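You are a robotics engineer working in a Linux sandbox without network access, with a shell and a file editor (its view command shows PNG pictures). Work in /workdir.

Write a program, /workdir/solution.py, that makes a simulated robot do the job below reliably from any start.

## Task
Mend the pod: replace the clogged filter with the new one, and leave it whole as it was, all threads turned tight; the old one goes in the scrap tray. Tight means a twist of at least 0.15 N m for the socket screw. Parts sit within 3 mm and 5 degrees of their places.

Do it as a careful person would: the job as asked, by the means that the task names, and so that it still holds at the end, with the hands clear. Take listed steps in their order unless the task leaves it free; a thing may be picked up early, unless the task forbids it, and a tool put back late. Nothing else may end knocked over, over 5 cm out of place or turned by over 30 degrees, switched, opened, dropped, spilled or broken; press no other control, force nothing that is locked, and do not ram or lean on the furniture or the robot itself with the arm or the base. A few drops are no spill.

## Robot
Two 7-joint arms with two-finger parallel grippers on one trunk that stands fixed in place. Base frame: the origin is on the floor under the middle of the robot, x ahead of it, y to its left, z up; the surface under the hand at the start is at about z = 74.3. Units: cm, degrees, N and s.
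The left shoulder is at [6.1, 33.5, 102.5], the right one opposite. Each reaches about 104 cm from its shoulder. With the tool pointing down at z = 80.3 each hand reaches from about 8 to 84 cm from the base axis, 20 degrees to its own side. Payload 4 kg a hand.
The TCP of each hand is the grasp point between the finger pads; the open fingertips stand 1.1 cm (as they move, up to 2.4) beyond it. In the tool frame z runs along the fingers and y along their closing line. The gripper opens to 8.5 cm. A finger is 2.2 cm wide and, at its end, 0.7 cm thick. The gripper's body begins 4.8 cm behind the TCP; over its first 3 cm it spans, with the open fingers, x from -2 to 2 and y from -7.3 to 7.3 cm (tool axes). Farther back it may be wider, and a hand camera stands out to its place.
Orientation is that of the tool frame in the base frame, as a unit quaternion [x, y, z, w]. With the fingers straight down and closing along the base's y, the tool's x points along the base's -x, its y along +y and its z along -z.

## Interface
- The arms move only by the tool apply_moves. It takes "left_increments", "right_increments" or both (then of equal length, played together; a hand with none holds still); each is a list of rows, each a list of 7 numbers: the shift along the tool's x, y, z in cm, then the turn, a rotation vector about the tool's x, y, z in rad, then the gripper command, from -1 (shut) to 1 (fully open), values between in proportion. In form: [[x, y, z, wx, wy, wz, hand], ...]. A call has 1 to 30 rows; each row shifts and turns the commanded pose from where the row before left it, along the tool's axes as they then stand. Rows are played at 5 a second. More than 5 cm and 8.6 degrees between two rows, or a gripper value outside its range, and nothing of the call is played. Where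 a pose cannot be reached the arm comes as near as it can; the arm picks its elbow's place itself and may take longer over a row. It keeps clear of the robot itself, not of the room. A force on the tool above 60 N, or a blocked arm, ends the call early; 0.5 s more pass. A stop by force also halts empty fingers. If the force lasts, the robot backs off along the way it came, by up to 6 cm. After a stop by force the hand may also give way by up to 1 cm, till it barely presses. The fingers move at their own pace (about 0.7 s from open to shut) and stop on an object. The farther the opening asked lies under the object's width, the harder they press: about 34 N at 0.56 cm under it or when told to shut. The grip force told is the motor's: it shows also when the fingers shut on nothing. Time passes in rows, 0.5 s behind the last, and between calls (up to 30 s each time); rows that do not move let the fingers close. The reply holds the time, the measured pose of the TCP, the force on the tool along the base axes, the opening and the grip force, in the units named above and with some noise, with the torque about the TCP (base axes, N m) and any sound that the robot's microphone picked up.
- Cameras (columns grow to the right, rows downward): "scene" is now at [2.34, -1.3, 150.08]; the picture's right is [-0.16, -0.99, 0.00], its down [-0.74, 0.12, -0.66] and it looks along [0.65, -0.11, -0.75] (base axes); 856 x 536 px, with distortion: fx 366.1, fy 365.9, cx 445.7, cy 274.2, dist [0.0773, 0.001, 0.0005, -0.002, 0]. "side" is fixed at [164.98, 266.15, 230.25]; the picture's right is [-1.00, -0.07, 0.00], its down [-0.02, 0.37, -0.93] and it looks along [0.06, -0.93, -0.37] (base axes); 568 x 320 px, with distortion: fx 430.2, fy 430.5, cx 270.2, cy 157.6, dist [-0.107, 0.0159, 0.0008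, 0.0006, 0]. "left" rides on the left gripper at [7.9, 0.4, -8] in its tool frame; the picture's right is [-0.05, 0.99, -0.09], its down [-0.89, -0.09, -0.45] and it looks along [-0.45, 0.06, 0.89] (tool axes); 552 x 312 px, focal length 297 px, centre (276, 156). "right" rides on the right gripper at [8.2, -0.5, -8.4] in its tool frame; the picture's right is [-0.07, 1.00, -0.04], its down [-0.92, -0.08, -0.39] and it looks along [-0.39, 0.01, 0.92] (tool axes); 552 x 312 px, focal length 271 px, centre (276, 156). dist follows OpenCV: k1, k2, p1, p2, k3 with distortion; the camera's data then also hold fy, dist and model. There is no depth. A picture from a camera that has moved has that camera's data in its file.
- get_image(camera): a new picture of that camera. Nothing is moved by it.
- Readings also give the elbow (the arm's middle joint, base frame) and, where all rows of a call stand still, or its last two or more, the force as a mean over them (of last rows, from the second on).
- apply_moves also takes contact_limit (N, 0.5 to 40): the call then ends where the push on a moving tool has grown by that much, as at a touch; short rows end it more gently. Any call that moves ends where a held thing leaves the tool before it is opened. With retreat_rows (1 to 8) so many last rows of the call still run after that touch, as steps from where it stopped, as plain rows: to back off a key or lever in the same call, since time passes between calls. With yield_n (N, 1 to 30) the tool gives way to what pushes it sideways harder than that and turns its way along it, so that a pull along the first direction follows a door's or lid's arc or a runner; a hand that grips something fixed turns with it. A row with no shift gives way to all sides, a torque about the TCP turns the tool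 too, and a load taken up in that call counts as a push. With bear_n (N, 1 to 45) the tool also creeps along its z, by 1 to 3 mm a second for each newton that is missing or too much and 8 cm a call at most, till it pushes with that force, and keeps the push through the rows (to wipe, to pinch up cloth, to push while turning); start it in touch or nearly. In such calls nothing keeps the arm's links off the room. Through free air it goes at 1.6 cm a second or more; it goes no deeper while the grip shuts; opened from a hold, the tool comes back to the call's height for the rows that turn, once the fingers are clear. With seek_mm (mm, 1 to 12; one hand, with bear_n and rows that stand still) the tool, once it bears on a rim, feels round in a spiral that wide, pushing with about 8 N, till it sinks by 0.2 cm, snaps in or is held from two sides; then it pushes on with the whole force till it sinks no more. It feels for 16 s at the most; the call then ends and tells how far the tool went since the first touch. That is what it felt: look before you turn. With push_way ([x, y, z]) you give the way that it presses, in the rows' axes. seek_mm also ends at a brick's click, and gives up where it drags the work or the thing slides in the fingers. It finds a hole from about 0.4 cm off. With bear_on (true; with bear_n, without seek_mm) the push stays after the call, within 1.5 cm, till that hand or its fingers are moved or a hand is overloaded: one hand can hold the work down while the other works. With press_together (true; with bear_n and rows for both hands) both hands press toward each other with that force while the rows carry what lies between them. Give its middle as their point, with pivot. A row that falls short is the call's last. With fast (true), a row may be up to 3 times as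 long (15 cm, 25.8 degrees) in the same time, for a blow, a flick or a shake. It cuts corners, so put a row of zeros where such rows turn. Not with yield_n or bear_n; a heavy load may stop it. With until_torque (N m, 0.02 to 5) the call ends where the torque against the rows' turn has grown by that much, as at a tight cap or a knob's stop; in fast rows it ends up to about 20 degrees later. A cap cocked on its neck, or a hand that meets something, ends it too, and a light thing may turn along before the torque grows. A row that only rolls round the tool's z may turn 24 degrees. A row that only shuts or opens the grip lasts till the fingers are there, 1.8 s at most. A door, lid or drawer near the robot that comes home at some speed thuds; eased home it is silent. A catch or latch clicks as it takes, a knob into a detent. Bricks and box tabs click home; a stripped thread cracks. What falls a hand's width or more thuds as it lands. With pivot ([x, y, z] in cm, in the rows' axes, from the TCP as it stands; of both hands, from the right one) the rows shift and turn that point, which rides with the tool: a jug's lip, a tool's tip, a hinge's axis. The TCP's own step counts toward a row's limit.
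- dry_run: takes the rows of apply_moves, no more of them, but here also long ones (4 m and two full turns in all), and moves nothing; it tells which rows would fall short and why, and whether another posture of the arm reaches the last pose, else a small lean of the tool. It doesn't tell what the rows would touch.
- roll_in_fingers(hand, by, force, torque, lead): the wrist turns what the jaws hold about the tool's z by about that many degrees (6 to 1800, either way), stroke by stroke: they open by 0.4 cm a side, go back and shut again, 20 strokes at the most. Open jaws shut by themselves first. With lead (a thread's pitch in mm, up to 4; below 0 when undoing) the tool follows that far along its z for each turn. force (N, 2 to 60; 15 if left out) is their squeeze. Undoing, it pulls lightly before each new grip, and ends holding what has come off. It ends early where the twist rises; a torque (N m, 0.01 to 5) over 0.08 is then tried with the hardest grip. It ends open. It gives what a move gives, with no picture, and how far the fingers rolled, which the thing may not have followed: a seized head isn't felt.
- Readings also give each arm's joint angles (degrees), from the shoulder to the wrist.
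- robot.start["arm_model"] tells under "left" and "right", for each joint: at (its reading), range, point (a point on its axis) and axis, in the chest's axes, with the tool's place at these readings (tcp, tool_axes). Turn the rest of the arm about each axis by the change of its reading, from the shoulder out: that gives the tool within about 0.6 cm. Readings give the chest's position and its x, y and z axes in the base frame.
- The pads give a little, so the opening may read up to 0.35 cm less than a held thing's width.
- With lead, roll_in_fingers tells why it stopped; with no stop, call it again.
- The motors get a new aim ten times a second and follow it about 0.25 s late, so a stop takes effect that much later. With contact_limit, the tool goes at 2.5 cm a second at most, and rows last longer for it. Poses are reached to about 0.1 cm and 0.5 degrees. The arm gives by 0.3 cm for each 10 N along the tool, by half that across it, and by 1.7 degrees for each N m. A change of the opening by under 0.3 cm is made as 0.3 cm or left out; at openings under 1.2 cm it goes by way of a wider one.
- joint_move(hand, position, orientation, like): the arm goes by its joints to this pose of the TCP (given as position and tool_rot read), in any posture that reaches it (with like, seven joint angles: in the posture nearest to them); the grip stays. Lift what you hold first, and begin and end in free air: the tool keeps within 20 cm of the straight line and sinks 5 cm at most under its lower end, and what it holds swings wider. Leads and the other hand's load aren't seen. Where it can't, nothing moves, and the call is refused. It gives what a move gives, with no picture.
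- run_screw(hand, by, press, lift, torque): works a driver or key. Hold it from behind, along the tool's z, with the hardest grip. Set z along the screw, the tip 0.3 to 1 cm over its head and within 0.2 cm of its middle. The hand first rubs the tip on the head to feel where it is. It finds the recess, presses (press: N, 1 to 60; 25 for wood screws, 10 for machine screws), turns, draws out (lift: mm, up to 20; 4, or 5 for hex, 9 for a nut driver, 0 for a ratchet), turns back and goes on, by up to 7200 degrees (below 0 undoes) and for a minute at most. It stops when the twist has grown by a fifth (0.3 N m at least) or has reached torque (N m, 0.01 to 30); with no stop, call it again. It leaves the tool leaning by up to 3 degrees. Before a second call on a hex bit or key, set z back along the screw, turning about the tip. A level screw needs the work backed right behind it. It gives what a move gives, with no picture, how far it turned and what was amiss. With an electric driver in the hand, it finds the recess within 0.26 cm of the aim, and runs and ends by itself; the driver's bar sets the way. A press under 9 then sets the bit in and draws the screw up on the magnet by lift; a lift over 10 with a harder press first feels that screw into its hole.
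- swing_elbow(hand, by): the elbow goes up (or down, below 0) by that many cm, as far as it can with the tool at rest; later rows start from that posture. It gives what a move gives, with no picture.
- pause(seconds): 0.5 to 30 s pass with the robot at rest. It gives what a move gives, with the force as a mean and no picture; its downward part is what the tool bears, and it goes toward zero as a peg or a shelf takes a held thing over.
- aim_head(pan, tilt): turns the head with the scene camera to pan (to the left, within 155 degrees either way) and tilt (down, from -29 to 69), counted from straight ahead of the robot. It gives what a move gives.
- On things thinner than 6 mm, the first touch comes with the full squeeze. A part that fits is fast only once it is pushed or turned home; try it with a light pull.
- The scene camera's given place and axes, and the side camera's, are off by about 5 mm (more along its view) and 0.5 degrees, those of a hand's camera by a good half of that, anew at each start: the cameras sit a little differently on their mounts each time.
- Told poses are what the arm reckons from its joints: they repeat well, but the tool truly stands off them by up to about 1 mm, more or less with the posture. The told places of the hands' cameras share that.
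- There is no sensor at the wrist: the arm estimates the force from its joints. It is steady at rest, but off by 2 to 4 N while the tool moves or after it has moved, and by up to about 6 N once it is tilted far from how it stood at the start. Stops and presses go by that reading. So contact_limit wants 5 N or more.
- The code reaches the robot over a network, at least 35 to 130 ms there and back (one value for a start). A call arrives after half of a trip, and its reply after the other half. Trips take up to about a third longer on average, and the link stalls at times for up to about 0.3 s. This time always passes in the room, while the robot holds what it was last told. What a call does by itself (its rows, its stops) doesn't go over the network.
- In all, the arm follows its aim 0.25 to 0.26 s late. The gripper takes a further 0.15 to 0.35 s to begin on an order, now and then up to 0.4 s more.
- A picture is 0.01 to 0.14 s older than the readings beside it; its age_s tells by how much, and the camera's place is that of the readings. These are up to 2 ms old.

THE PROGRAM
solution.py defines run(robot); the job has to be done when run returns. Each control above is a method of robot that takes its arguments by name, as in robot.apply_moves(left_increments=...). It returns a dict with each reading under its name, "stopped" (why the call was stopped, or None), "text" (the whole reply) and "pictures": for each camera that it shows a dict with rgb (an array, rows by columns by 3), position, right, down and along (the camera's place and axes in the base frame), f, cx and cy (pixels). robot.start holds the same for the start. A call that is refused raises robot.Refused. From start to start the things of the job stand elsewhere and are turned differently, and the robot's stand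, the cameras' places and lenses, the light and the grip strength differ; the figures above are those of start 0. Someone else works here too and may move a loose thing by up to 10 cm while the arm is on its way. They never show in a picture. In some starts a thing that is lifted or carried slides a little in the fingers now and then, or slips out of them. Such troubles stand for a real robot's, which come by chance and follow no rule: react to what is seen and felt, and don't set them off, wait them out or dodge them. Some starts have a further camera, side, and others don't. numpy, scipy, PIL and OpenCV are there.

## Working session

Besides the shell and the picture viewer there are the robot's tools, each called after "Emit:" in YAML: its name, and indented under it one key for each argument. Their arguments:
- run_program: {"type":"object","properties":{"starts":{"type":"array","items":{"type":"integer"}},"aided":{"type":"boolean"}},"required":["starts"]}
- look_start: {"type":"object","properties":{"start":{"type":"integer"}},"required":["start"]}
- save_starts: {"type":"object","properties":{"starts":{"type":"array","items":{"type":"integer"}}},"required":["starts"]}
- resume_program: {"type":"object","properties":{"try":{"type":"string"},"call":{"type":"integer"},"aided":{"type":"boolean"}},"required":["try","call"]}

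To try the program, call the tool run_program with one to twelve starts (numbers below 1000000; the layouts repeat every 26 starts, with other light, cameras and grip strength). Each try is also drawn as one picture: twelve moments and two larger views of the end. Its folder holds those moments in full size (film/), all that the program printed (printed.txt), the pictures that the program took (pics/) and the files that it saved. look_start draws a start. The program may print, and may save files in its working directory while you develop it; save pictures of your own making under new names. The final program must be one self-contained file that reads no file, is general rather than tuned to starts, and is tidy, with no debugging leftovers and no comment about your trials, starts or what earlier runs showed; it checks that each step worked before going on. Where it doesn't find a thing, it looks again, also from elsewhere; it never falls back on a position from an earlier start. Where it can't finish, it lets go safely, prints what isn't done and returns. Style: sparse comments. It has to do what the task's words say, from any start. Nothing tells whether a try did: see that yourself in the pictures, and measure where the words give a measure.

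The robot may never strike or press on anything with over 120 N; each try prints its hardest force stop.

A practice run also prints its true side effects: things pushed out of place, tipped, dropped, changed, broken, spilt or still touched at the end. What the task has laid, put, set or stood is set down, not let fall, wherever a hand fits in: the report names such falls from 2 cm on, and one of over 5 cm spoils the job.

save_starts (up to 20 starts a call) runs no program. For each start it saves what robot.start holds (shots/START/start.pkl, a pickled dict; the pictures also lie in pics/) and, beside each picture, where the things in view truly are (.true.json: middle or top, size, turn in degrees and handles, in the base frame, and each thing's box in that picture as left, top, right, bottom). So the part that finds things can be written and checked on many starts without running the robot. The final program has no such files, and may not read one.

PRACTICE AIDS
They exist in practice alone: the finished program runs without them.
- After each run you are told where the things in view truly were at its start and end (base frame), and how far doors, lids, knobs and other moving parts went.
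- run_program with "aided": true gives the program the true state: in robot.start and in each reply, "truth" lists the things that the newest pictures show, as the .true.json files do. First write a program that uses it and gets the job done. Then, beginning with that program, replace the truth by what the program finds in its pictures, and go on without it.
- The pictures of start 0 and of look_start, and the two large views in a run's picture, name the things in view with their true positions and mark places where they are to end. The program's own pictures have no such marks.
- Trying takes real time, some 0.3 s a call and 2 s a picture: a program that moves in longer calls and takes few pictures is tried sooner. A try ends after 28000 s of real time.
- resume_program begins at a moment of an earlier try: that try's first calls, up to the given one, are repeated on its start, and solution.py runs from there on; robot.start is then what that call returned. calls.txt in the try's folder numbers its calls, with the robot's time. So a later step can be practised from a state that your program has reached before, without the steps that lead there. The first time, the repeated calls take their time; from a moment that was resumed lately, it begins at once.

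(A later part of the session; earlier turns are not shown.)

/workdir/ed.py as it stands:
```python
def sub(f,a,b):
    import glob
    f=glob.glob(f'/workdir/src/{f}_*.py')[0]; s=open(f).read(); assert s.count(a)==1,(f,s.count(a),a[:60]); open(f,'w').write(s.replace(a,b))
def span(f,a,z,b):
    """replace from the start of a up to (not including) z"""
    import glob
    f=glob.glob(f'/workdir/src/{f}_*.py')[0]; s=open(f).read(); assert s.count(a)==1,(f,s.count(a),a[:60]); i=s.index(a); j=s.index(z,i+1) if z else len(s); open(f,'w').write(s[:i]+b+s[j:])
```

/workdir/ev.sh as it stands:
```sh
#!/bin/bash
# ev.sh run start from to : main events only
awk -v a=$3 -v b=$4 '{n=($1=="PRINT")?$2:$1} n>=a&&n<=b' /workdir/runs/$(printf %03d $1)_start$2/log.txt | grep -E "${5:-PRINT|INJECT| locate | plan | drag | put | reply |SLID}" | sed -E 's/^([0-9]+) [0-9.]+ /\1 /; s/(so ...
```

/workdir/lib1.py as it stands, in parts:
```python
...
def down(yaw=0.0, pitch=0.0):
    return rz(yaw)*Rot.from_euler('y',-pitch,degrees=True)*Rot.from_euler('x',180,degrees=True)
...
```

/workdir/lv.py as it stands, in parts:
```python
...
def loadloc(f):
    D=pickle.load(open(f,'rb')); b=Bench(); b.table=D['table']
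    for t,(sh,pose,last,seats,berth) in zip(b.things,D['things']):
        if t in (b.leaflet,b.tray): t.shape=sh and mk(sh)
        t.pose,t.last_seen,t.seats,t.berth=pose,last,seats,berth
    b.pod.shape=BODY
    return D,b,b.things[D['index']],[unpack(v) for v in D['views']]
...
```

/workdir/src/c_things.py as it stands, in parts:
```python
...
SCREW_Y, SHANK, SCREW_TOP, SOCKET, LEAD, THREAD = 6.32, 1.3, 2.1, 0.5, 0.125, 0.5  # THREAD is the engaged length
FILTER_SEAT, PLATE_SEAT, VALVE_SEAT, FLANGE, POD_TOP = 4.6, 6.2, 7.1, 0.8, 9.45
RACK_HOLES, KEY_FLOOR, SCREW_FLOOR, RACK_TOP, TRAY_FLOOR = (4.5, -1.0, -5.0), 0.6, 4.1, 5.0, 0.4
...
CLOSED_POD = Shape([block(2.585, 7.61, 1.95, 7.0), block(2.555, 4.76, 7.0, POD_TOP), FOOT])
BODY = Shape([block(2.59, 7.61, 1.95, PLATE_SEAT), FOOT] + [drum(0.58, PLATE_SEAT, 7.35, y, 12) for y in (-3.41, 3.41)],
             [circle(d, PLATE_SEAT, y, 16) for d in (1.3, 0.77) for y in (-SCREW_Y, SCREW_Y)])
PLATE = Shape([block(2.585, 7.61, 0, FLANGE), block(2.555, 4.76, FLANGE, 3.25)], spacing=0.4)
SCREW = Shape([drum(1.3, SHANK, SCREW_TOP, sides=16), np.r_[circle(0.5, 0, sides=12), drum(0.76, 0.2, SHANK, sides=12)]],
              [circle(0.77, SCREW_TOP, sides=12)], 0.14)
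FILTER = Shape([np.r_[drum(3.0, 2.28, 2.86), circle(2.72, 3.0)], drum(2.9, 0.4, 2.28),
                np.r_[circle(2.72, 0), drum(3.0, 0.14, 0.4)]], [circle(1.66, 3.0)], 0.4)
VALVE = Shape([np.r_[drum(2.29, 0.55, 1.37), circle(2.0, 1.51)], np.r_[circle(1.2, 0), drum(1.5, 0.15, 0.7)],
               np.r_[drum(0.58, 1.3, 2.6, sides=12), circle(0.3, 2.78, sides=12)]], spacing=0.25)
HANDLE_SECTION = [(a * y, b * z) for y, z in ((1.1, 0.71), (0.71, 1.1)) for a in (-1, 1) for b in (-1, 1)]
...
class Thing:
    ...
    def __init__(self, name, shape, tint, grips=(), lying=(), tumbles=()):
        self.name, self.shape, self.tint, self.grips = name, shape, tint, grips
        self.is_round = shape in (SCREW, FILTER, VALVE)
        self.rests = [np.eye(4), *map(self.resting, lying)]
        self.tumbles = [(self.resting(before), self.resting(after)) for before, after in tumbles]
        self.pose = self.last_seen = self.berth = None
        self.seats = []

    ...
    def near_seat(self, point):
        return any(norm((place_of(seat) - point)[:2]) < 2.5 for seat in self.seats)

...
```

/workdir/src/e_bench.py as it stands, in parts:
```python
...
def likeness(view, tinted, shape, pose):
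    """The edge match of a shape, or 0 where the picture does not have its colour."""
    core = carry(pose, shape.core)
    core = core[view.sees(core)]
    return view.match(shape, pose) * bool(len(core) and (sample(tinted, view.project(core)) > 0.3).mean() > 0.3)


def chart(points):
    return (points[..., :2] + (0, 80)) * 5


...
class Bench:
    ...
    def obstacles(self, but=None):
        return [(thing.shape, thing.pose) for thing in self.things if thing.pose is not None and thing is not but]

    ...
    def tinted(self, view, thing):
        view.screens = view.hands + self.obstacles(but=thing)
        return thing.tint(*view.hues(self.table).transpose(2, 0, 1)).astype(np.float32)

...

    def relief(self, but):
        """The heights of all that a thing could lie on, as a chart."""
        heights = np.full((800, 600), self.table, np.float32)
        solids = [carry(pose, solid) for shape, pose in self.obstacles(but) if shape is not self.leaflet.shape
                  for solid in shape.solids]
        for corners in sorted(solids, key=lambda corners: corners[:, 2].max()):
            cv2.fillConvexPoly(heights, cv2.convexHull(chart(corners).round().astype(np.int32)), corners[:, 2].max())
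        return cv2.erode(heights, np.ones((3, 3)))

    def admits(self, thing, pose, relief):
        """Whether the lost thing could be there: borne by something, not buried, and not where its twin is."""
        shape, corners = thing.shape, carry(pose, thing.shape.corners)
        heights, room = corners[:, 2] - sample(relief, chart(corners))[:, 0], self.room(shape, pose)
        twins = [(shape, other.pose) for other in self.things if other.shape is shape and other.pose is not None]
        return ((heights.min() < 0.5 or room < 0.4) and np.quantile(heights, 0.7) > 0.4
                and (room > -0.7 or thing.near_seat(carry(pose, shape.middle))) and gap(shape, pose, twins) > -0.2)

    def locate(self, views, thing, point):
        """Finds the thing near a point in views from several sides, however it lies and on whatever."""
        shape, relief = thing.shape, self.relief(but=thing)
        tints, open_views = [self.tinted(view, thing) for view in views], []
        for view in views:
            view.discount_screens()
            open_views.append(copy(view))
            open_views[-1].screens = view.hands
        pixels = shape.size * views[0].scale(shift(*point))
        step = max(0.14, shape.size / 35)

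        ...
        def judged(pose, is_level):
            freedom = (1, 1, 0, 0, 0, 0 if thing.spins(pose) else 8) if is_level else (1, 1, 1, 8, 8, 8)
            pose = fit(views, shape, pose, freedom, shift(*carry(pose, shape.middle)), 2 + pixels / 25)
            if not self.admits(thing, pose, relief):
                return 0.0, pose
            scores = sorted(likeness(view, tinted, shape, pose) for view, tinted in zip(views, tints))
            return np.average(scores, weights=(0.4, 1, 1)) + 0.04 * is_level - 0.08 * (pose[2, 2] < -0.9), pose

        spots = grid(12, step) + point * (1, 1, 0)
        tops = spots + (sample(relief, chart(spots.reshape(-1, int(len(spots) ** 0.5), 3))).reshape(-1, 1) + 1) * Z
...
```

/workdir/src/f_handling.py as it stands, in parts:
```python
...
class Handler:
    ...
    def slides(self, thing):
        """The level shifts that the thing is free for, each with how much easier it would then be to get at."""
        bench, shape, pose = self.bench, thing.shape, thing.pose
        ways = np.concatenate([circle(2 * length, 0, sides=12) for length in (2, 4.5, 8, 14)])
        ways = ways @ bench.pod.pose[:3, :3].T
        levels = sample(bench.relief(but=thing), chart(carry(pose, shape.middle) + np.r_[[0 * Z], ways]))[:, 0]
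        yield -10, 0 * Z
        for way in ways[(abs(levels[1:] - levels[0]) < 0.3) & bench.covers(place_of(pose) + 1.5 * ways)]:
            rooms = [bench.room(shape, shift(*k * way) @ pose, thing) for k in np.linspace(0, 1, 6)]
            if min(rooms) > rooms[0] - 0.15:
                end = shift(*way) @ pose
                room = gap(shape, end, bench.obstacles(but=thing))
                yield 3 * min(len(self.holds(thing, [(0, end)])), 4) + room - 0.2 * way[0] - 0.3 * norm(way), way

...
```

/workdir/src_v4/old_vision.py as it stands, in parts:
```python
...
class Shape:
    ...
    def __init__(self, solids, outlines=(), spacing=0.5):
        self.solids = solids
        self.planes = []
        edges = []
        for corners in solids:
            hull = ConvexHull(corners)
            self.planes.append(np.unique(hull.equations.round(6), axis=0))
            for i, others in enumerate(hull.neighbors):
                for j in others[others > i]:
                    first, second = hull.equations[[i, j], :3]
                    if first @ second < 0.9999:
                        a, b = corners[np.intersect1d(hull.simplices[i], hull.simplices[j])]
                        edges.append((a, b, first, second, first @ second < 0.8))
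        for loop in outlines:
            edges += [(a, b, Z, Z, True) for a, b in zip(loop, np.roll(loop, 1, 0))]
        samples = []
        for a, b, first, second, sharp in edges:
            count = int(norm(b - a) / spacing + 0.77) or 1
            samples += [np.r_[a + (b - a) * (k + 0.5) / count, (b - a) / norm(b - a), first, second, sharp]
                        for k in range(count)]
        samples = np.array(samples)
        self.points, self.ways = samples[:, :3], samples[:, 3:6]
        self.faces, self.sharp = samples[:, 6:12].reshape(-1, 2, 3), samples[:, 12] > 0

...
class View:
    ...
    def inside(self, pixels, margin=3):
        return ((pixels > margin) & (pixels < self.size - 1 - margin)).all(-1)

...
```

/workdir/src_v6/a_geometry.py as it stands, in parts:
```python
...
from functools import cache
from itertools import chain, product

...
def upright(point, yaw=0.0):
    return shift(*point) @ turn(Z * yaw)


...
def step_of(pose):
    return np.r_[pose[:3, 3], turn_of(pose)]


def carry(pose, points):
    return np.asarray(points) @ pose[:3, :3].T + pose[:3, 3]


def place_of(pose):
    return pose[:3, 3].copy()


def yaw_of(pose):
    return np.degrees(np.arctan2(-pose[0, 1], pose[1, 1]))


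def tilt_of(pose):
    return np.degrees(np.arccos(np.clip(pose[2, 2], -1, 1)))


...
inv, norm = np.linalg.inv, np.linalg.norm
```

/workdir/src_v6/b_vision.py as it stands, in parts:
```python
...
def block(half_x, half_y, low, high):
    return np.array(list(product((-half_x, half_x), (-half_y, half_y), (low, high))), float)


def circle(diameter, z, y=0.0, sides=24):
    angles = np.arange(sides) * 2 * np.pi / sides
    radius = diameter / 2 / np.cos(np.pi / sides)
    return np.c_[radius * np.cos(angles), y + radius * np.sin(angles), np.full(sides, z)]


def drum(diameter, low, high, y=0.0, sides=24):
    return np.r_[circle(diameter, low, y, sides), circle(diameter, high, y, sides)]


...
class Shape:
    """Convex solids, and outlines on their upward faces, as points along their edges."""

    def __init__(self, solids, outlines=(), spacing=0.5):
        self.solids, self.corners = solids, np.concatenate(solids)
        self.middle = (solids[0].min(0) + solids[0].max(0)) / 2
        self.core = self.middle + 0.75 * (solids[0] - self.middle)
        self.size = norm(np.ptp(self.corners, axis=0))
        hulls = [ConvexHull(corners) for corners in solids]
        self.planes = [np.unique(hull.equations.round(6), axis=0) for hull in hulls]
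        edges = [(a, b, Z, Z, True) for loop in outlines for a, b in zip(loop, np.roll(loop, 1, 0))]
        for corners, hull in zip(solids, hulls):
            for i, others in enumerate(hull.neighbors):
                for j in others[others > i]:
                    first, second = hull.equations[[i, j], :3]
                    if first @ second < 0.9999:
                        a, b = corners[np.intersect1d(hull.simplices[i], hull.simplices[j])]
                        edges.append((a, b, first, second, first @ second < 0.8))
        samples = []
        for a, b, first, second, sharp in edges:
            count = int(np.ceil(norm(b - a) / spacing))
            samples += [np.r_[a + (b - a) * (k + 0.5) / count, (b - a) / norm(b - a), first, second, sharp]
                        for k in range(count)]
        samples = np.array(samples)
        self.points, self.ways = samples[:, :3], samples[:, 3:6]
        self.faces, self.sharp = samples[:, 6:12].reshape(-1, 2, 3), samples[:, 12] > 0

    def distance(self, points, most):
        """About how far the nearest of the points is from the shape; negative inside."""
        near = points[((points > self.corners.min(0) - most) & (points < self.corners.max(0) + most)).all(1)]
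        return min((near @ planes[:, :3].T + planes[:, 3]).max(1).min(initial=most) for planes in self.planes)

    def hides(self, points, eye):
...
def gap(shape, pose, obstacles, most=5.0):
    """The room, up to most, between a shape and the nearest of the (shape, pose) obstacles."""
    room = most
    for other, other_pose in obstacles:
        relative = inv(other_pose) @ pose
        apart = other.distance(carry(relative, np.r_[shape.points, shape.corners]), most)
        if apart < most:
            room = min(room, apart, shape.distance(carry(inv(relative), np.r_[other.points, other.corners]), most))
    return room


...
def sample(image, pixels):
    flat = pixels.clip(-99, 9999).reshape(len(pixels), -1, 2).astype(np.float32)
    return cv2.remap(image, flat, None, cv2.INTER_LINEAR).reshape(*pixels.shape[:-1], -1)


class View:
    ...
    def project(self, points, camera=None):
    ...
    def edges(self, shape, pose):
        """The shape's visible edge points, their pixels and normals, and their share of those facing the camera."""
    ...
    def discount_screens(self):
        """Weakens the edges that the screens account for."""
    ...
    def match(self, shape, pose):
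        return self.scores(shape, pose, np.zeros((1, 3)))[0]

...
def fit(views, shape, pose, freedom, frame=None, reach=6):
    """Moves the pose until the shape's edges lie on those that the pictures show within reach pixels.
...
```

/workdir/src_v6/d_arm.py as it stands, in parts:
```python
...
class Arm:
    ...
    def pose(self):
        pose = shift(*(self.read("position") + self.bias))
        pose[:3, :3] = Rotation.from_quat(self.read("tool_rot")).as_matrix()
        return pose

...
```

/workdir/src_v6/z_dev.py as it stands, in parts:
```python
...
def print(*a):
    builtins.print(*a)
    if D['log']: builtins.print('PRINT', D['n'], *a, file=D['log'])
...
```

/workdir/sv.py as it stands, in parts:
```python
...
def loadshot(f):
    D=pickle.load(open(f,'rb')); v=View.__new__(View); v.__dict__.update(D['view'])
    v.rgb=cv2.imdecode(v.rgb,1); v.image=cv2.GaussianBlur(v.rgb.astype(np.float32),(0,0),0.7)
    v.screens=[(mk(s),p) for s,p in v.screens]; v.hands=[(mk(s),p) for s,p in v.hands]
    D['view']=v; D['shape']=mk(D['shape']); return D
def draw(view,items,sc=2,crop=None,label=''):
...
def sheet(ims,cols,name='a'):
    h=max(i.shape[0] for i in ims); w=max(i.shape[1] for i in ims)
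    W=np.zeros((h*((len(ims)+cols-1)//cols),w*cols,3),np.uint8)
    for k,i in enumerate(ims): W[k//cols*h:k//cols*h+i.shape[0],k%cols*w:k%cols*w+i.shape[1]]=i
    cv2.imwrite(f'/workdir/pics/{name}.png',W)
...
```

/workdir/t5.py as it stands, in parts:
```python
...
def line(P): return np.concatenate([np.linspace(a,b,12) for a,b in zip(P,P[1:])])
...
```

```bash
cd /workdir && ./ev.sh 37 34 344 430 "PRINT|INJECT| locate | plan | drag | put | follow "; echo; ./ev.sh 37 62 975 1012 "PRINT|INJECT| locate | plan | drag | put | follow "; echo; ./ev.sh 37 52 513 700 "PRINT|INJECT| locate | plan | drag | put | follow "
```

```text
344 INJECT plate move [-5.90 -3.99 11] 4.60
PRINT 344 suction plate slipped out of the fingers.
351 loc plate .51 at [56 14 78] tilt 3.1 #55
388 loc plate .55 at [56 14 78] tilt 7.8 #70
388 plan plate left [7.84 -36] [.00 -76] [42 26 74] 7.84 .00 5.20
390 follow plate .39 [-.44 -.02 -.06 -.02 .00 .13] at [56 14 78] tilt 7.8 #71
PRINT 390 suction plate is not where it should be.
397 loc plate .48 at [56 14 78] tilt 7.8 #72
405 loc plate .54 at [56 14 78] tilt 1.8 #74
405 plan plate right [12 88] [12 53] [44 4.00 74] 1.78 .00 5.20
408 follow plate .39 [-.41 .13 -.01 -.00 -.00 .08] at [56 14 78] tilt 1.8 #75
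PRINT 408 suction plate is not where it should be.
416 loc plate .51 at [56 14 78] tilt 1.8 #76
424 loc plate .57 at [56 14 78] tilt 1.8 #78
424 plan plate left [24 -42] [24 -64] [44 4.00 74] 1.78 .00 5.20
426 follow plate .36 [-.36 .01 -.01 .00 .00 -.03] at [56 14 78] tilt 1.8 #79
PRINT 426 suction plate is not where it should be.

975 INJECT plate move [-2.23 -1.46 13] 4.70
PRINT 975 suction plate slipped out of the fingers.
982 loc plate .73 ERR [-.16 .15 -.42] tilt 180/177 #172
982 plan plate right [56 69] [57 -56] [48 5.42 80] 180 67 5.20
984 follow plate .59 [-.06 -.09 .00 .00 .00 .36] ERR [-.13 .04 -.42] tilt 180/177 #173
987 follow plate .56 [.03 1.17 .00 -.00 .00 -.17] ERR [.24 1.14 -.42] tilt 180/177 #174
PRINT 987 suction plate is not where it should be.
994 loc plate .76 ERR [-.05 .08 -.42] tilt 180/177 #175
994 plan plate right [56 68] [57 -56] [48 5.42 80] 180 67 5.20
996 follow plate .61 [.04 -.06 .00 -.00 .00 -.58] ERR [-.11 .04 -.42] tilt 180/177 #176
999 follow plate .56 [.03 1.13 .00 -.00 .00 -.14] ERR [.25 1.11 -.42] tilt 180/177 #177
PRINT 999 suction plate is not where it should be.
1006 loc plate .75 ERR [-.03 .05 -.42] tilt 180/177 #178
1006 plan plate right [56 68] [57 -56] [48 5.42 80] 180 67 5.20
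1008 follow plate .66 [.10 -.08 .00 -.00 .00 -.70] ERR [-.15 .01 -.42] tilt 180/177 #179
1011 follow plate .60 [.02 1.04 .00 -.00 .00 -.19] ERR [.19 1.00 -.42] tilt 180/177 #180
PRINT 1011 suction plate is not where it should be.

513 INJECT valve move [-5.68 3.50 8.25] 1.80
PRINT 513 touch valve slipped out of the fingers.
520 loc valve .53 ERR [.26 .39 .20] tilt 49/90 #84
520 plan valve left [30 -120] [24 65] [60 6.00 74] 49 .00 .58
522 follow valve .29 [-.08 -.01 .09 2.73 1.58 2.74] ERR [.27 .51 .20] tilt 49/90 #85
525 follow valve .12 [-.04 .14 -.04 2.13 1.23 2.14] ERR [.32 .43 .20] tilt 49/90 #86
PRINT 525 touch valve is not where it should be.
532 loc valve .52 ERR [.21 .33 .18] tilt .0/90 #87
540 loc valve .52 ERR [.21 .32 .18] tilt .0/90 #89
540 plan valve left [.00 6.43] [.00 46] [60 6.00 74] .00 .00 2.30
542 follow valve .25 [1.20 .60 .00 .00 .00 .00] ERR [1.55 .24 .18] tilt .0/90 #90
PRINT 542 touch valve is not where it should be.
549 loc valve .50 ERR [.20 .32 .18] tilt .0/90 #91
557 loc valve .51 ERR [.20 .32 .18] tilt .0/90 #93
568 loc valve .45 ERR [.20 .42 .18] tilt .0/90 #96
576 loc valve .46 ERR [.26 .53 -.06] tilt 4.3/90 #98
584 loc valve .46 ERR [.23 .46 .18] tilt .0/90 #100
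593 loc valve .52 ERR [.22 .33 .18] tilt .0/90 #102
593 plan valve left [.00 66] [.00 46] [60 6.00 74] .00 .00 2.30
595 follow valve .40 [-.07 .02 .00 .00 .00 .00] ERR [.15 .31 .18] tilt .0/90 #103
PRINT 595 touch valve is not where it should be.
602 loc valve .52 ERR [.21 .33 .18] tilt .0/90 #104
602 plan valve left [.00 36] [.00 46] [60 6.00 74] .00 .00 2.30
604 follow valve .26 [.12 -.00 .00 .00 .00 .00] ERR [.33 .33 .18] tilt .0/90 #105
PRINT 604 touch valve is not where it should be.
611 loc valve .50 ERR [.22 .32 .18] tilt .0/90 #106
619 loc valve .52 ERR [.21 .31 .18] tilt .0/90 #108
630 loc valve .46 ERR [.25 .48 -.08] tilt 6.4/90 #111
638 loc valve .46 ERR [.24 .42 .18] tilt .0/90 #113
646 loc valve .46 ERR [.23 .45 .18] tilt .0/90 #115
655 loc valve .51 ERR [.21 .34 .18] tilt .0/90 #117
663 loc valve .51 ERR [.20 .34 .18] tilt .0/90 #119
674 loc valve .46 ERR [.24 .42 .18] tilt .0/90 #121
686 loc valve .53 ERR [.04 -.02 .14] tilt 89/90 #123
686 plan valve right [13 43] [27 -87] [56 -2.85 74] 89 49 2.30
688 follow valve .62 [-.00 -.04 .00 .01 -.00 .00] ERR [.08 -.04 .14] tilt 89/90 #124
691 follow valve .67 [.00 .04 -.03 -.09 .00 -.00] ERR [.05 .01 .14] tilt 89/90 #125
```

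```bash
cd /workdir && python3 lv.py 37:34 70 s=1 && cp pics/a.png pics/b.png && python3 sv.py 37:62 172 173 174 s=1 crop=552x312 c=3 && cp pics/a.png pics/c.png && python3 lv.py 37:52 84 s=3 crop=180x140; cat lv.py | head -40
```

```text
"""lv.py run:start n ... : overlay saved multi-view searches (re=1 runs locate anew)"""
import sys,time; sys.path.insert(0,'/workdir/src')
from sv import *
import e_bench as E
from e_bench import *
def unpack(d):
    v=View.__new__(View); v.__dict__.update(d); v.rgb=cv2.imdecode(v.rgb,1); v.image=cv2.GaussianBlur(v.rgb.astype(np.float32),(0,0),0.7); v.grains={}
    v.screens=[(mk(s),p) for s,p in v.screens]; v.hands=[(mk(s),p) for s,p in v.hands]; return v
def loadloc(f):
    D=pickle.load(open(f,'rb')); b=Bench(); b.table=D['table']
    for t,(sh,pose,last,seats,berth) in zip(b.things,D['things']):
        if t in (b.leaflet,b.tray): t.shape=sh and mk(sh)
        t.pose,t.last_seen,t.seats,t.berth=pose,last,seats,berth
    b.pod.shape=BODY
    return D,b,b.things[D['index']],[unpack(v) for v in D['views']]
MID = {'hex key': 5.7, 'suction plate': 1.65, 'touch valve': 1.4, 'clogged filter': 1.5, 'new filter': 1.5, 'socket screw': 1.05}
def err(D,t,pose):
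    T=[x for x in D['truth'] if x['name'].endswith(t.name) and 'centre' in x]
    if pose is None: return 'none'
    c=carry(pose,MID[t.name]*Z)
    if not T: return f'at {c.round(1)} tilt {tilt_of(pose):.0f}'
    x=min(T,key=lambda x:norm(c-x['centre'])); return f"err {norm(c-x['centre']):.2f} tilt {tilt_of(pose):.0f}/{x['tilt']}"
def redo(D,b,t,views):
    L={}; E.note=lambda *a,**k: L.update(a=a,pose=k['show'][2])
    for v in views: v.screens=[]
    t0=time.process_time(); ok=b.locate(views,t,D['point'])[0]>.38
    return L['pose'],f"{'ok' if ok else 'NO'} {np.array(L['a'][-1]).round(2)} {err(D,t,L['pose'])} {time.process_time()-t0:.0f}s"
if __name__=='__main__':
    o=dict(s='1',c='3',crop='',re='',v='012',o='1'); ims=[]
    for a in sys.argv[1:]:
        if '=' in a: k,v=a.split('='); o[k]=v
    crop=tuple(map(int,o['crop'].split('x'))) if o['crop'] else None
    for a in sys.argv[1:]:
        if ':' in a: d=rundir(a); tag=a
        elif '=' not in a:
            D,b,t,views=loadloc(f'{d}/s{int(a):03}.pkl'); pose=D['pose']
            if o['re']: pose,txt=redo(D,b,t,views); print(tag,a,txt)
            for k in o['v']: ims.append(draw(views[int(k)],[(t.shape,pose)],float(o['s']),crop,f'{tag}#{a}'))
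    sheet(ims,min(int(o['c']),len(ims)))
```

View /workdir/pics/b.png

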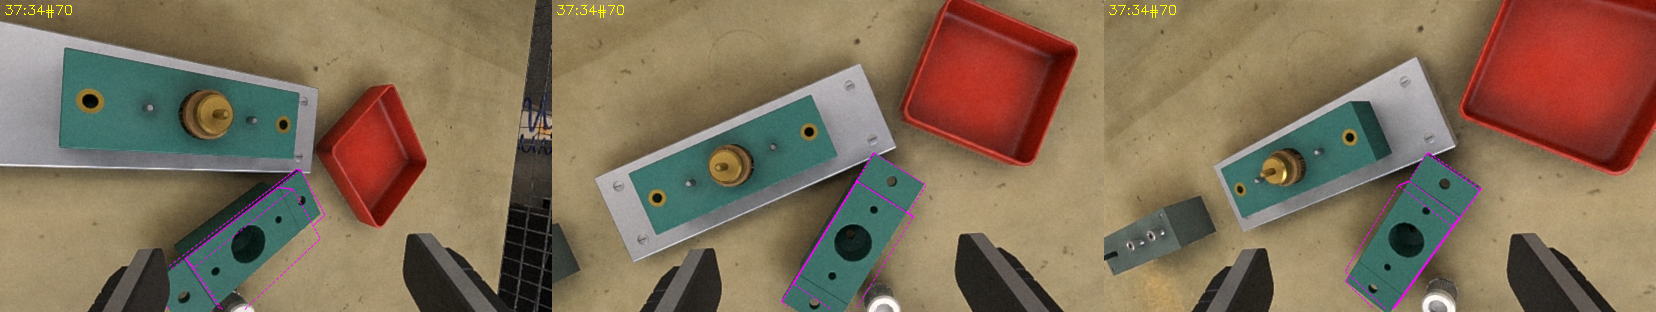

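View /workdir/pics/c.png

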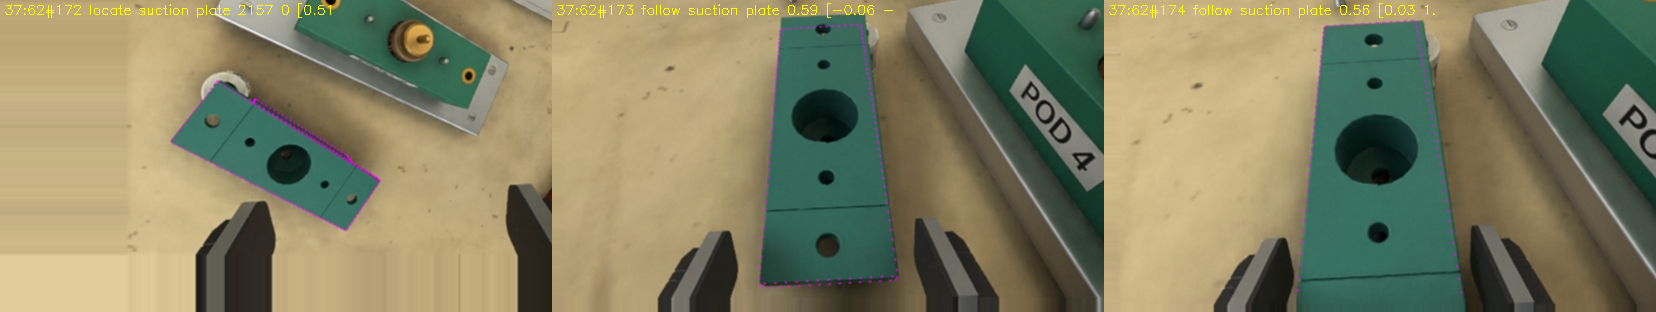

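View /workdir/pics/a.png

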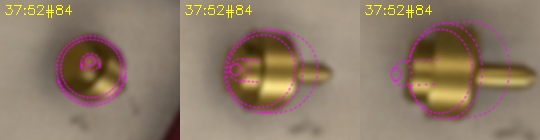

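```bash
cd /workdir && grep "follow suction" runs/037_start34/log.txt | head -3; grep "follow suction" runs/037_start55/log.txt | head -8; cat sv.py | head -40; cat allloc.py locsum.py
```

```text
335 577.1 follow suction plate 0.89 [-0.06 -0.06 0.00 0.00 0.00 -0.01] ERR [0.06 -0.10 -0.12] yaw 2.1/2.0 tilt 0.0/0 #53
338 579.9 follow suction plate 0.85 [-0.03 -0.01 0.00 0.00 0.00 -0.20] ERR [0.03 -0.11 -0.12] yaw 1.9/2.0 tilt 0.0/0 #54
390 735.2 follow suction plate 0.39 [-0.44 -0.02 -0.06 -0.02 0.00 0.13] at [56.58 14.10 78.88] tilt 7.8 #71
311 551.5 follow suction plate 0.83 [0.02 -0.03 0.00 0.00 0.00 0.11] ERR [0.01 -0.09 -0.10] yaw 7.6/8.0 tilt 0.0/0 #52
314 554.4 follow suction plate 0.87 [-0.01 -0.02 0.00 0.00 0.00 0.15] ERR [0.00 -0.11 -0.10] yaw 7.8/8.0 tilt 0.0/0 #53
328 571.4 follow suction plate 0.84 [0.03 0.05 0.00 0.00 0.00 -0.19] ERR [0.03 -0.04 -0.10] yaw 7.3/7.0 tilt 0.0/0 #55
456 752.9 follow suction plate 0.83 [-0.01 0.01 0.00 0.00 0.00 -0.01] ERR [0.02 -0.04 -0.10] yaw 7.3/7.0 tilt 0.0/0 #79
459 755.7 follow suction plate 0.83 [0.03 -0.06 0.00 0.00 0.00 -0.00] ERR [0.06 -0.09 -0.10] yaw 7.3/7.0 tilt 0.0/0 #80
481 778.2 follow suction plate 0.85 [0.01 -0.05 0.00 0.00 0.00 -0.21] ERR [0.00 -0.11 -0.10] yaw 7.3/7.0 tilt 0.0/0 #82
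"""sv.py RUNGLOB n1 n2 ... [s=scale] [c=cols] [crop=WxH] : overlay saved fits"""
import sys,glob,pickle,re
sys.path.insert(0,'/workdir/src')
from b_vision import *
def mk(d):
    s=Shape.__new__(Shape); s.__dict__.update(d); return s
def loadshot(f):
    D=pickle.load(open(f,'rb')); v=View.__new__(View); v.__dict__.update(D['view'])
    v.rgb=cv2.imdecode(v.rgb,1); v.image=cv2.GaussianBlur(v.rgb.astype(np.float32),(0,0),0.7)
    v.screens=[(mk(s),p) for s,p in v.screens]; v.hands=[(mk(s),p) for s,p in v.hands]
    D['view']=v; D['shape']=mk(D['shape']); return D
def draw(view,items,sc=2,crop=None,label=''):
    im=cv2.resize(np.ascontiguousarray(view.rgb[...,::-1]),None,fx=sc,fy=sc,interpolation=cv2.INTER_CUBIC); allp=[]
    for (shape,pose),col in zip(items,[(255,0,255)]*99):
        if pose is None: continue
        _,px,n,_=view.edges(shape,pose); allp.append(px)
        for p,q in zip(px,n):
            c=((p+.5)*sc-.5); t=q[::-1]*[1,-1]*1.0
            cv2.line(im,tuple(np.round((c-t)*16).astype(int).tolist()),tuple(np.round((c+t)*16).astype(int).tolist()),col,1,cv2.LINE_AA,4)
    if crop:
        a=np.concatenate(allp) if allp else []; c=((a.min(0)+a.max(0))/2*sc) if len(a) else view.size*sc/2
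        im=cv2.getRectSubPix(im,crop,(round(c[0]),round(c[1])))
    cv2.putText(im,label,(4,14),0,0.45,(0,255,255),1)
    return im
def sheet(ims,cols,name='a'):
    h=max(i.shape[0] for i in ims); w=max(i.shape[1] for i in ims)
    W=np.zeros((h*((len(ims)+cols-1)//cols),w*cols,3),np.uint8)
    for k,i in enumerate(ims): W[k//cols*h:k//cols*h+i.shape[0],k%cols*w:k%cols*w+i.shape[1]]=i
    cv2.imwrite(f'/workdir/pics/{name}.png',W)
def rundir(tag):
    r,s=tag.split(':'); return glob.glob(f'/workdir/runs/{int(r):03}_*start{s}')[0] if glob.glob(f'/workdir/runs/{int(r):03}_*start{s}') else glob.glob(f'/workdir/runs/{int(r):03}_*start{s}_*')[0]
if __name__=='__main__':
    o=dict(s='1',c='3',crop=''); ims=[]
    for a in sys.argv[1:]:
        if '=' in a: k,v=a.split('='); o[k]=v
    crop=tuple(map(int,o['crop'].split('x'))) if o['crop'] else None
    for a in sys.argv[1:]:
        if ':' in a: d=rundir(a); tag=a
        elif '=' not in a:
            lo,_,hi=a.partition('-')
"""allloc.py run [name] : re-run all saved locate cases"""
import sys,glob,re; from lv import *
from multiprocessing import Pool
def one(f):
    D,b,t,views=loadloc(f); old=err(D,t,D['pose']); os=re.search(r'([\d.]+)\]',D['text']); pose,txt=redo(D,b,t,views)
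    return f"{f.split('start')[1][:-4]} {t.name[-6:]} {txt} | was {os and os[1]} {old}".replace(' 0.',' .').replace('tilt ','t')
if __name__=='__main__':
    F=[]
    for d in sorted(glob.glob(f'runs/{int(sys.argv[1]):03}_*')):
        for l in open(d+'/log.txt'):
            w=l.split()
            if w[2]=='locate' and (len(sys.argv)<3 or any(n in l for n in sys.argv[2:])): F.append(f"{d}/s{int(w[-1][1:]):03}.pkl")
    with Pool(2) as p:
        R=list(p.imap(one,F))
    open('allloc.txt','w').write('\n'.join(R)+'\n')
import re,collections
G=collections.defaultdict(list)
for l in open('allloc.txt'):
    m=re.match(r'(\S+)\s+(.*?) (ok|NO) \[(.*?)\] (.*?) (\d+)s \|',l); sc=float(m[4].split()[-1]) if m[4].strip('. ') else 0
    e=re.match(r'err ([\d.]+) t(\d+)/(\d+)',m[5])
    if e and float(e[1])<0.35 and abs(int(e[2])-int(e[3]))<10: G[m[2]].append(sc)
    else: print(m[1],m[2],sc,m[5],end='; ')
print()
for k,v in G.items(): print(k,len(v),sorted(v)[:8])
```

```bash
cd /workdir && cat > t13.py <<'E'
from lv import *
def rect(f,z,k=None):
    D=loadshot(f); v=D['view']; pose=D['pose']
    xs,ys=np.meshgrid(np.arange(-3,3,0.02),np.arange(-8,8,0.02),indexing='ij')
    P=np.dstack([xs,ys,0*xs+z]); im=sample(v.rgb,v.project(carry(pose,P)))[...,::-1].copy()
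    for y in range(-7,8): cv2.line(im,(400+50*y,0),(400+50*y,12),(255,255,255),1)
    return im
cv2.imwrite('pics/a.png',np.hstack([rect('runs/037_start55/s079.pkl',3.25),rect('runs/037_start62/s173.pkl',-0.4)]))
E
python3 t13.py
```

```text
(no output)
```

View /workdir/pics/a.png

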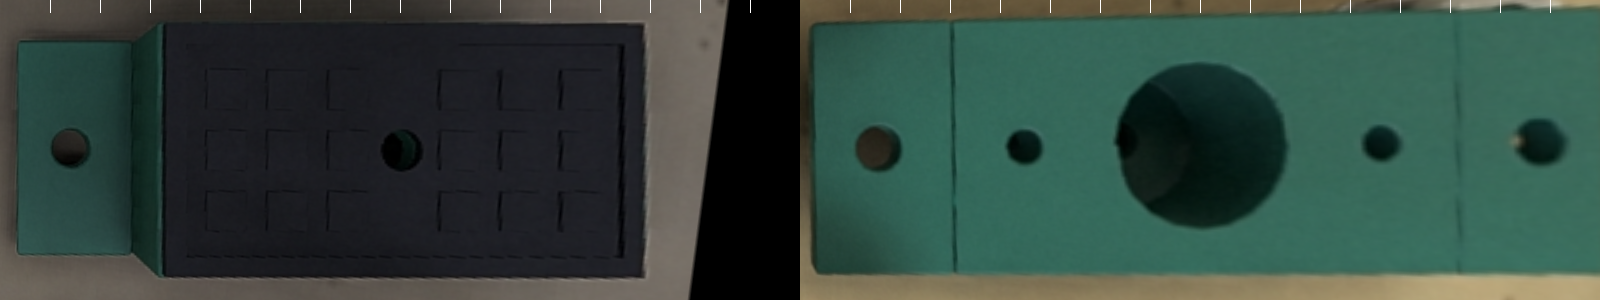

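```bash
cd /workdir && cat ed.py && python3 - <<'E'
from ed import *
sub('b','''"""Convex solids, and outlines on their upward faces, as points along their edges."""''','''"""Convex solids, and outlines that run anticlockwise on their faces, as points along their edges."""''')
sub('b','''        edges = [(a, b, Z, Z, True) for loop in outlines for a, b in zip(loop, np.roll(loop, 1, 0))]
''','''        edges = []
        for loop in outlines:
            face = np.cross(loop[1] - loop[0], loop[2] - loop[1])
            edges += [(a, b, face, face, True) for a, b in zip(loop, np.roll(loop, 1, 0))]
''')
sub('b','''    def distance(self, points, most):
        """About how far the nearest of the points is from the shape; negative inside."""
        near = points[((points > self.corners.min(0) - most) & (points < self.corners.max(0) + most)).all(1)]
        return min((near @ planes[:, :3].T + planes[:, 3]).max(1).min(initial=most) for planes in self.planes)
''','''    def near(self, other, pose, most):
        """The points of the other shape, at that pose in this one's frame, that are near, and about how far they are."""
        points = carry(pose, np.r_[other.points, other.corners])
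        points = points[((points > self.corners.min(0) - most) & (points < self.corners.max(0) + most)).all(1)]
        return points, np.min([(points @ planes[:, :3].T + planes[:, 3]).max(1) for planes in self.planes], 0)
''')
sub('b','''        relative = inv(other_pose) @ pose
        apart = other.distance(carry(relative, np.r_[shape.points, shape.corners]), most)
        if apart < most:
            room = min(room, apart, shape.distance(carry(inv(relative), np.r_[other.points, other.corners]), most))
    return room
''','''        apart = other.near(shape, inv(other_pose) @ pose, most)[1].min(initial=most)
        if apart < most:
            room = shape.near(other, inv(pose) @ other_pose, most)[1].min(initial=min(room, apart))
    return room


def contacts(shape, pose, obstacles, most):
    """The points at which a shape comes that close to any of the (shape, pose) obstacles."""
    found = [np.zeros((0, 3))]
    for obstacle in obstacles:
        for (first, frame), (second, second_pose) in permutations([obstacle, (shape, pose)]):
            points, distances = first.near(second, inv(frame) @ second_pose, most)
            found.append(carry(frame, points[distances < most]))
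    return np.concatenate(found)
''')
sub('a','from itertools import chain, product','from itertools import chain, permutations, product')
sub('c','''PLATE = Shape([block(2.585, 7.61, 0, FLANGE), block(2.555, 4.76, FLANGE, 3.25)], spacing=0.4)
''','''PLATE = Shape([block(2.585, 7.61, 0, FLANGE), block(2.555, 4.76, FLANGE, 3.25)],
              [circle(0.87, FLANGE, y, 10) for y in (-SCREW_Y, SCREW_Y)] + [circle(3.2, 0, sides=32)[::-1]]
              + [circle(d, 0, side * y, 10)[::-1] for d, y in ((0.87, SCREW_Y), (0.7, PIN_Y)) for side in (-1, 1)], 0.4)
''')
sub('c','''[drum(0.58, PLATE_SEAT, 7.35, y, 12) for y in (-3.41, 3.41)]''','''[drum(0.58, PLATE_SEAT, 7.35, y, 12) for y in (-PIN_Y, PIN_Y)]''')
sub('c','''FILTER_SEAT, PLATE_SEAT, VALVE_SEAT, FLANGE, POD_TOP = 4.6, 6.2, 7.1, 0.8, 9.45''','''FILTER_SEAT, PLATE_SEAT, VALVE_SEAT, FLANGE, POD_TOP, PIN_Y = 4.6, 6.2, 7.1, 0.8, 9.45, 3.41''')
span('e','    def admits(self, thing, pose, relief):','    def locate(','''    def oddness(self, thing, pose, relief):
        """How unlikely a lost thing is there: buried, in its twin's place, in the air, off balance or upside down."""
        shape, corners, middle = thing.shape, carry(pose, thing.shape.corners), carry(pose, thing.shape.middle)
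        twins = [(shape, other.pose) for other in self.things if other.shape is shape and other.pose is not None]
        heights = corners[:, 2] - sample(relief, chart(corners))[:, 0]
        props = np.r_[corners[heights < 0.5], contacts(shape, pose, self.obstacles(), 0.4)]
        is_buried = np.quantile(heights, 0.7) < 0.4 or self.room(shape, pose) < -0.7 and not thing.near_seat(middle)
        if is_buried or gap(shape, pose, twins) < -0.2 or not len(props):
            return np.inf
        overhang = -((props - middle) @ circle(2, 0).T).max(0).min()
        return 0.1 * (overhang > 0.15 * shape.size) + 0.08 * (thing.is_round and pose[2, 2] < -0.9)

''')
sub('e','''            if not self.admits(thing, pose, relief):
                return 0.0, pose
            scores = sorted(likeness(view, tinted, shape, pose) for view, tinted in zip(views, tints))
            return np.average(scores, weights=(0.4, 1, 1)) + 0.04 * is_level - 0.08 * (pose[2, 2] < -0.9), pose
''','''            scores = sorted(likeness(view, tinted, shape, pose) for view, tinted in zip(views, tints))
            score = np.average(scores, weights=(0.4, 1, 1)) + 0.04 * is_level
            return max(score - self.oddness(thing, pose, relief), 0.0), pose
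''')
E
grep -n "\.distance(" src/*.py; python3 lv.py 37:34 55 70 37:62 172 37:52 84 87 123 re=1 v=1
```

```text
def sub(f,a,b):
    import glob
    f=glob.glob(f'/workdir/src/{f}_*.py')[0]; s=open(f).read(); assert s.count(a)==1,(f,s.count(a),a[:60]); open(f,'w').write(s.replace(a,b))
def span(f,a,z,b):
    """replace from the start of a up to (not including) z"""
    import glob
    f=glob.glob(f'/workdir/src/{f}_*.py')[0]; s=open(f).read(); assert s.count(a)==1,(f,s.count(a),a[:60]); i=s.index(a); j=s.index(z,i+1) if z else len(s); open(f,'w').write(s[:i]+b+s[j:])
37:34 55 ok [0.2  0.21 0.51 0.52] at [56.9 14.3 78.5] tilt 3 37s
37:34 70 ok [0.41 0.45 0.54 0.56] at [56.9 14.4 78.8] tilt 7 35s
37:62 172 ok [0.44 0.48 0.68 0.82] err 0.47 tilt 180/177 6s
37:52 84 ok [0.5  0.51 0.52 0.53] err 0.51 tilt 49/90 13s
37:52 87 ok [0.49 0.5  0.51 0.52] err 0.43 tilt 0/90 12s
37:52 123 ok [0.45 0.49 0.52 0.53] err 0.15 tilt 89/90 12s
```

```bash
cd /workdir && cat > t13.py <<'E'
from lv import *
D,b,t,views=loadloc('runs/037_start34/s070.pkl')
tints=[b.tinted(v,t) for v in views]
for v in views: v.discount_screens()
relief=b.relief(t)
p=D['pose']; q=upright((*place_of(p)[:2],b.table),yaw_of(p))@t.rests[-1]
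for fr in ((1,1,0,0,0,8),(1,1,1,8,8,8)):
    q=fit(views,t.shape,q,fr,reach=10)
    print(step_of(q).round(2),tilt_of(q),b.table,[round(v.match(t.shape,q),2) for v in views],[round(likeness(v,ti,t.shape,q),2) for v,ti in zip(views,tints)],b.oddness(t,q,relief),b.room(t.shape,q))
print(b.oddness(t,p,relief),[(x.name,None if x.pose is None else place_of(x.pose).round(1)) for x in b.things])
print([(x['name'],x.get('centre')) for x in D['truth']])
D,b,t,views=loadloc('runs/037_start52/s084.pkl')
q=loadloc('runs/037_start52/s123.pkl')[0]['pose']
tints=[b.tinted(v,t) for v in views]
for v in views: v.discount_screens()
relief=b.relief(t)
for fr in ((1,1,0,0,0,8),(1,1,1,8,8,8)):
    q=fit(views,t.shape,q,fr,reach=3)
    print(step_of(q).round(2),tilt_of(q),b.table,[round(v.match(t.shape,q),2) for v in views],[round(likeness(v,ti,t.shape,q),2) for v,ti in zip(views,tints)],b.oddness(t,q,relief),b.room(t.shape,q))
sheet([draw(v,[(t.shape,q)],6,(400,300)) for v in views],3)
E
python3 t13.py
```

```text
[  56.79   14.3    77.68   56.32 -170.96    0.  ] 180.0 74.42703024388172 [np.float64(0.75), np.float64(0.78), np.float64(0.81)] [np.float64(0.75), np.float64(0.78), np.float64(0.81)] inf -1.109997773178592
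[ 56.8   14.31  77.72 -56.15 170.65   0.3 ] 179.597999339702 74.42703024388172 [np.float64(0.75), np.float64(0.77), np.float64(0.81)] [np.float64(0.75), np.float64(0.77), np.float64(0.81)] inf -1.153438790887444
0.0 [('pod', array([66.7, 20.6, 74.4])), ('rack', array([65.3, 46.6, 74.4])), ('leaflet', array([89.1, 19.4, 74.4])), ('scrap tray', array([65.4, -2.3, 74.4])), ('hex key', array([65.1, 51.1, 75. ])), ('suction plate', None), ('touch valve', array([66.7, 20.6, 81.5])), ('clogged filter', array([66.7, 20.6, 79. ])), ('new filter', array([53.5, 16.4, 74.4])), ('socket screw', array([65.4, 45.6, 78.5])), ('socket screw', array([65.5, 41.5, 78.5]))]
[]
[ 61.14  -6.56  75.52  47.74 -80.07  50.09] 89.28947541828883 74.1805732136759 [np.float64(0.54), np.float64(0.49), np.float64(0.47)] [np.float64(0.54), np.float64(0.49), np.float64(0.47)] 0.0 0.19364223108219392
[ 61.12  -6.59  75.39  47.73 -80.36  49.89] 89.5513347630395 74.1805732136759 [np.float64(0.55), np.float64(0.49), np.float64(0.47)] [np.float64(0.55), np.float64(0.49), np.float64(0.47)] 0.0 0.06292466126643603
```

View /workdir/pics/a.png

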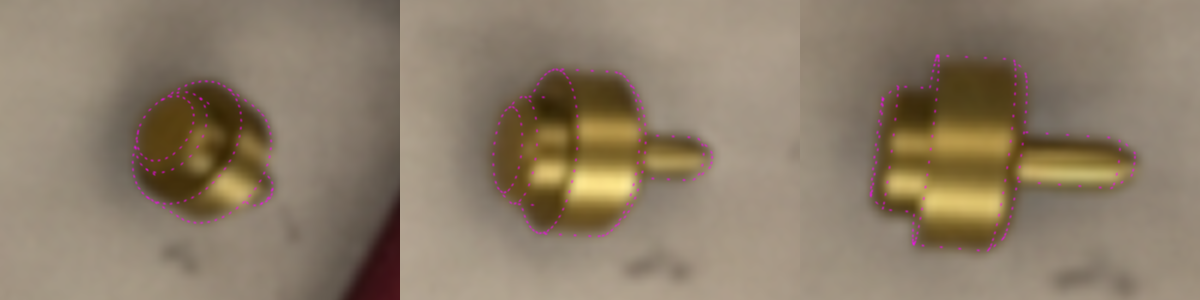

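```bash
cd /workdir && python3 - <<'E'
from ed import *
sub('b','def __init__(self, solids, outlines=(), spacing=0.5):','def __init__(self, solids, outlines=(), spacing=0.5, crease=37):')
sub('b','first @ second < 0.8))','first @ second < np.cos(np.radians(crease))))')
sub('c','circle(0.3, 2.78, sides=12)]], spacing=0.25)','circle(0.3, 2.78, sides=12)]], spacing=0.16, crease=60)')
span('e','    def relief(self, but):','        for corners in sorted(solids','''    def bases(self, thing):
        """What the thing could lie on or against. Smaller things give way to it."""
        return [(shape, pose) for shape, pose in self.obstacles(but=thing) if shape.size > 0.9 * thing.shape.size]

    def relief(self, thing):
        """The heights of the table and the thing's bases, as a chart."""
        heights = np.full((800, 600), self.table, np.float32)
        solids = [carry(pose, solid) for shape, pose in self.bases(thing) if shape is not self.leaflet.shape
                  for solid in shape.solids]
''')
sub('e','''        is_buried = np.quantile(heights, 0.7) < 0.4 or self.room(shape, pose) < -0.7 and not thing.near_seat(middle)
''','''        room = min(gap(shape, pose, self.bases(thing)), corners[:, 2].min() - self.table)
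        is_buried = np.quantile(heights, 0.7) < 0.4 or room < -0.7 and not thing.near_seat(middle)
''')
sub('e','self.relief(but=thing)','self.relief(thing)')
sub('f','bench.relief(but=thing)','bench.relief(thing)')
E
python3 lv.py 37:34 55 70 37:62 172 37:52 84 87 123 re=1 v=1; ls runs | sed 's/_.*//' | uniq -c | tail -5; grep -c " locate " runs/036*/log.txt runs/037*/log.txt | awk -F: '{s+=$2} END{print s}'; df -h . | tail -1
```

```text
37:34 55 ok [0.51 0.52 0.78 0.82] at [56.8 14.3 76. ] tilt 180 7s
37:34 70 ok [0.45 0.56 0.78 0.82] at [56.8 14.3 76. ] tilt 180 5s
37:62 172 ok [0.48 0.51 0.55 0.82] err 0.47 tilt 180/177 6s
37:52 84 ok [0.59 0.63 0.64 0.68] err 0.16 tilt 90/90 12s
37:52 87 ok [0.59 0.6  0.61 0.63] err 0.13 tilt 90/90 15s
37:52 123 ok [0.46 0.48 0.67 0.71] err 0.18 tilt 89/90 7s
     10 033
     12 034
     12 035
     12 036
     12 037
669
/dev/vda        252G   12G   70G  15% /
```

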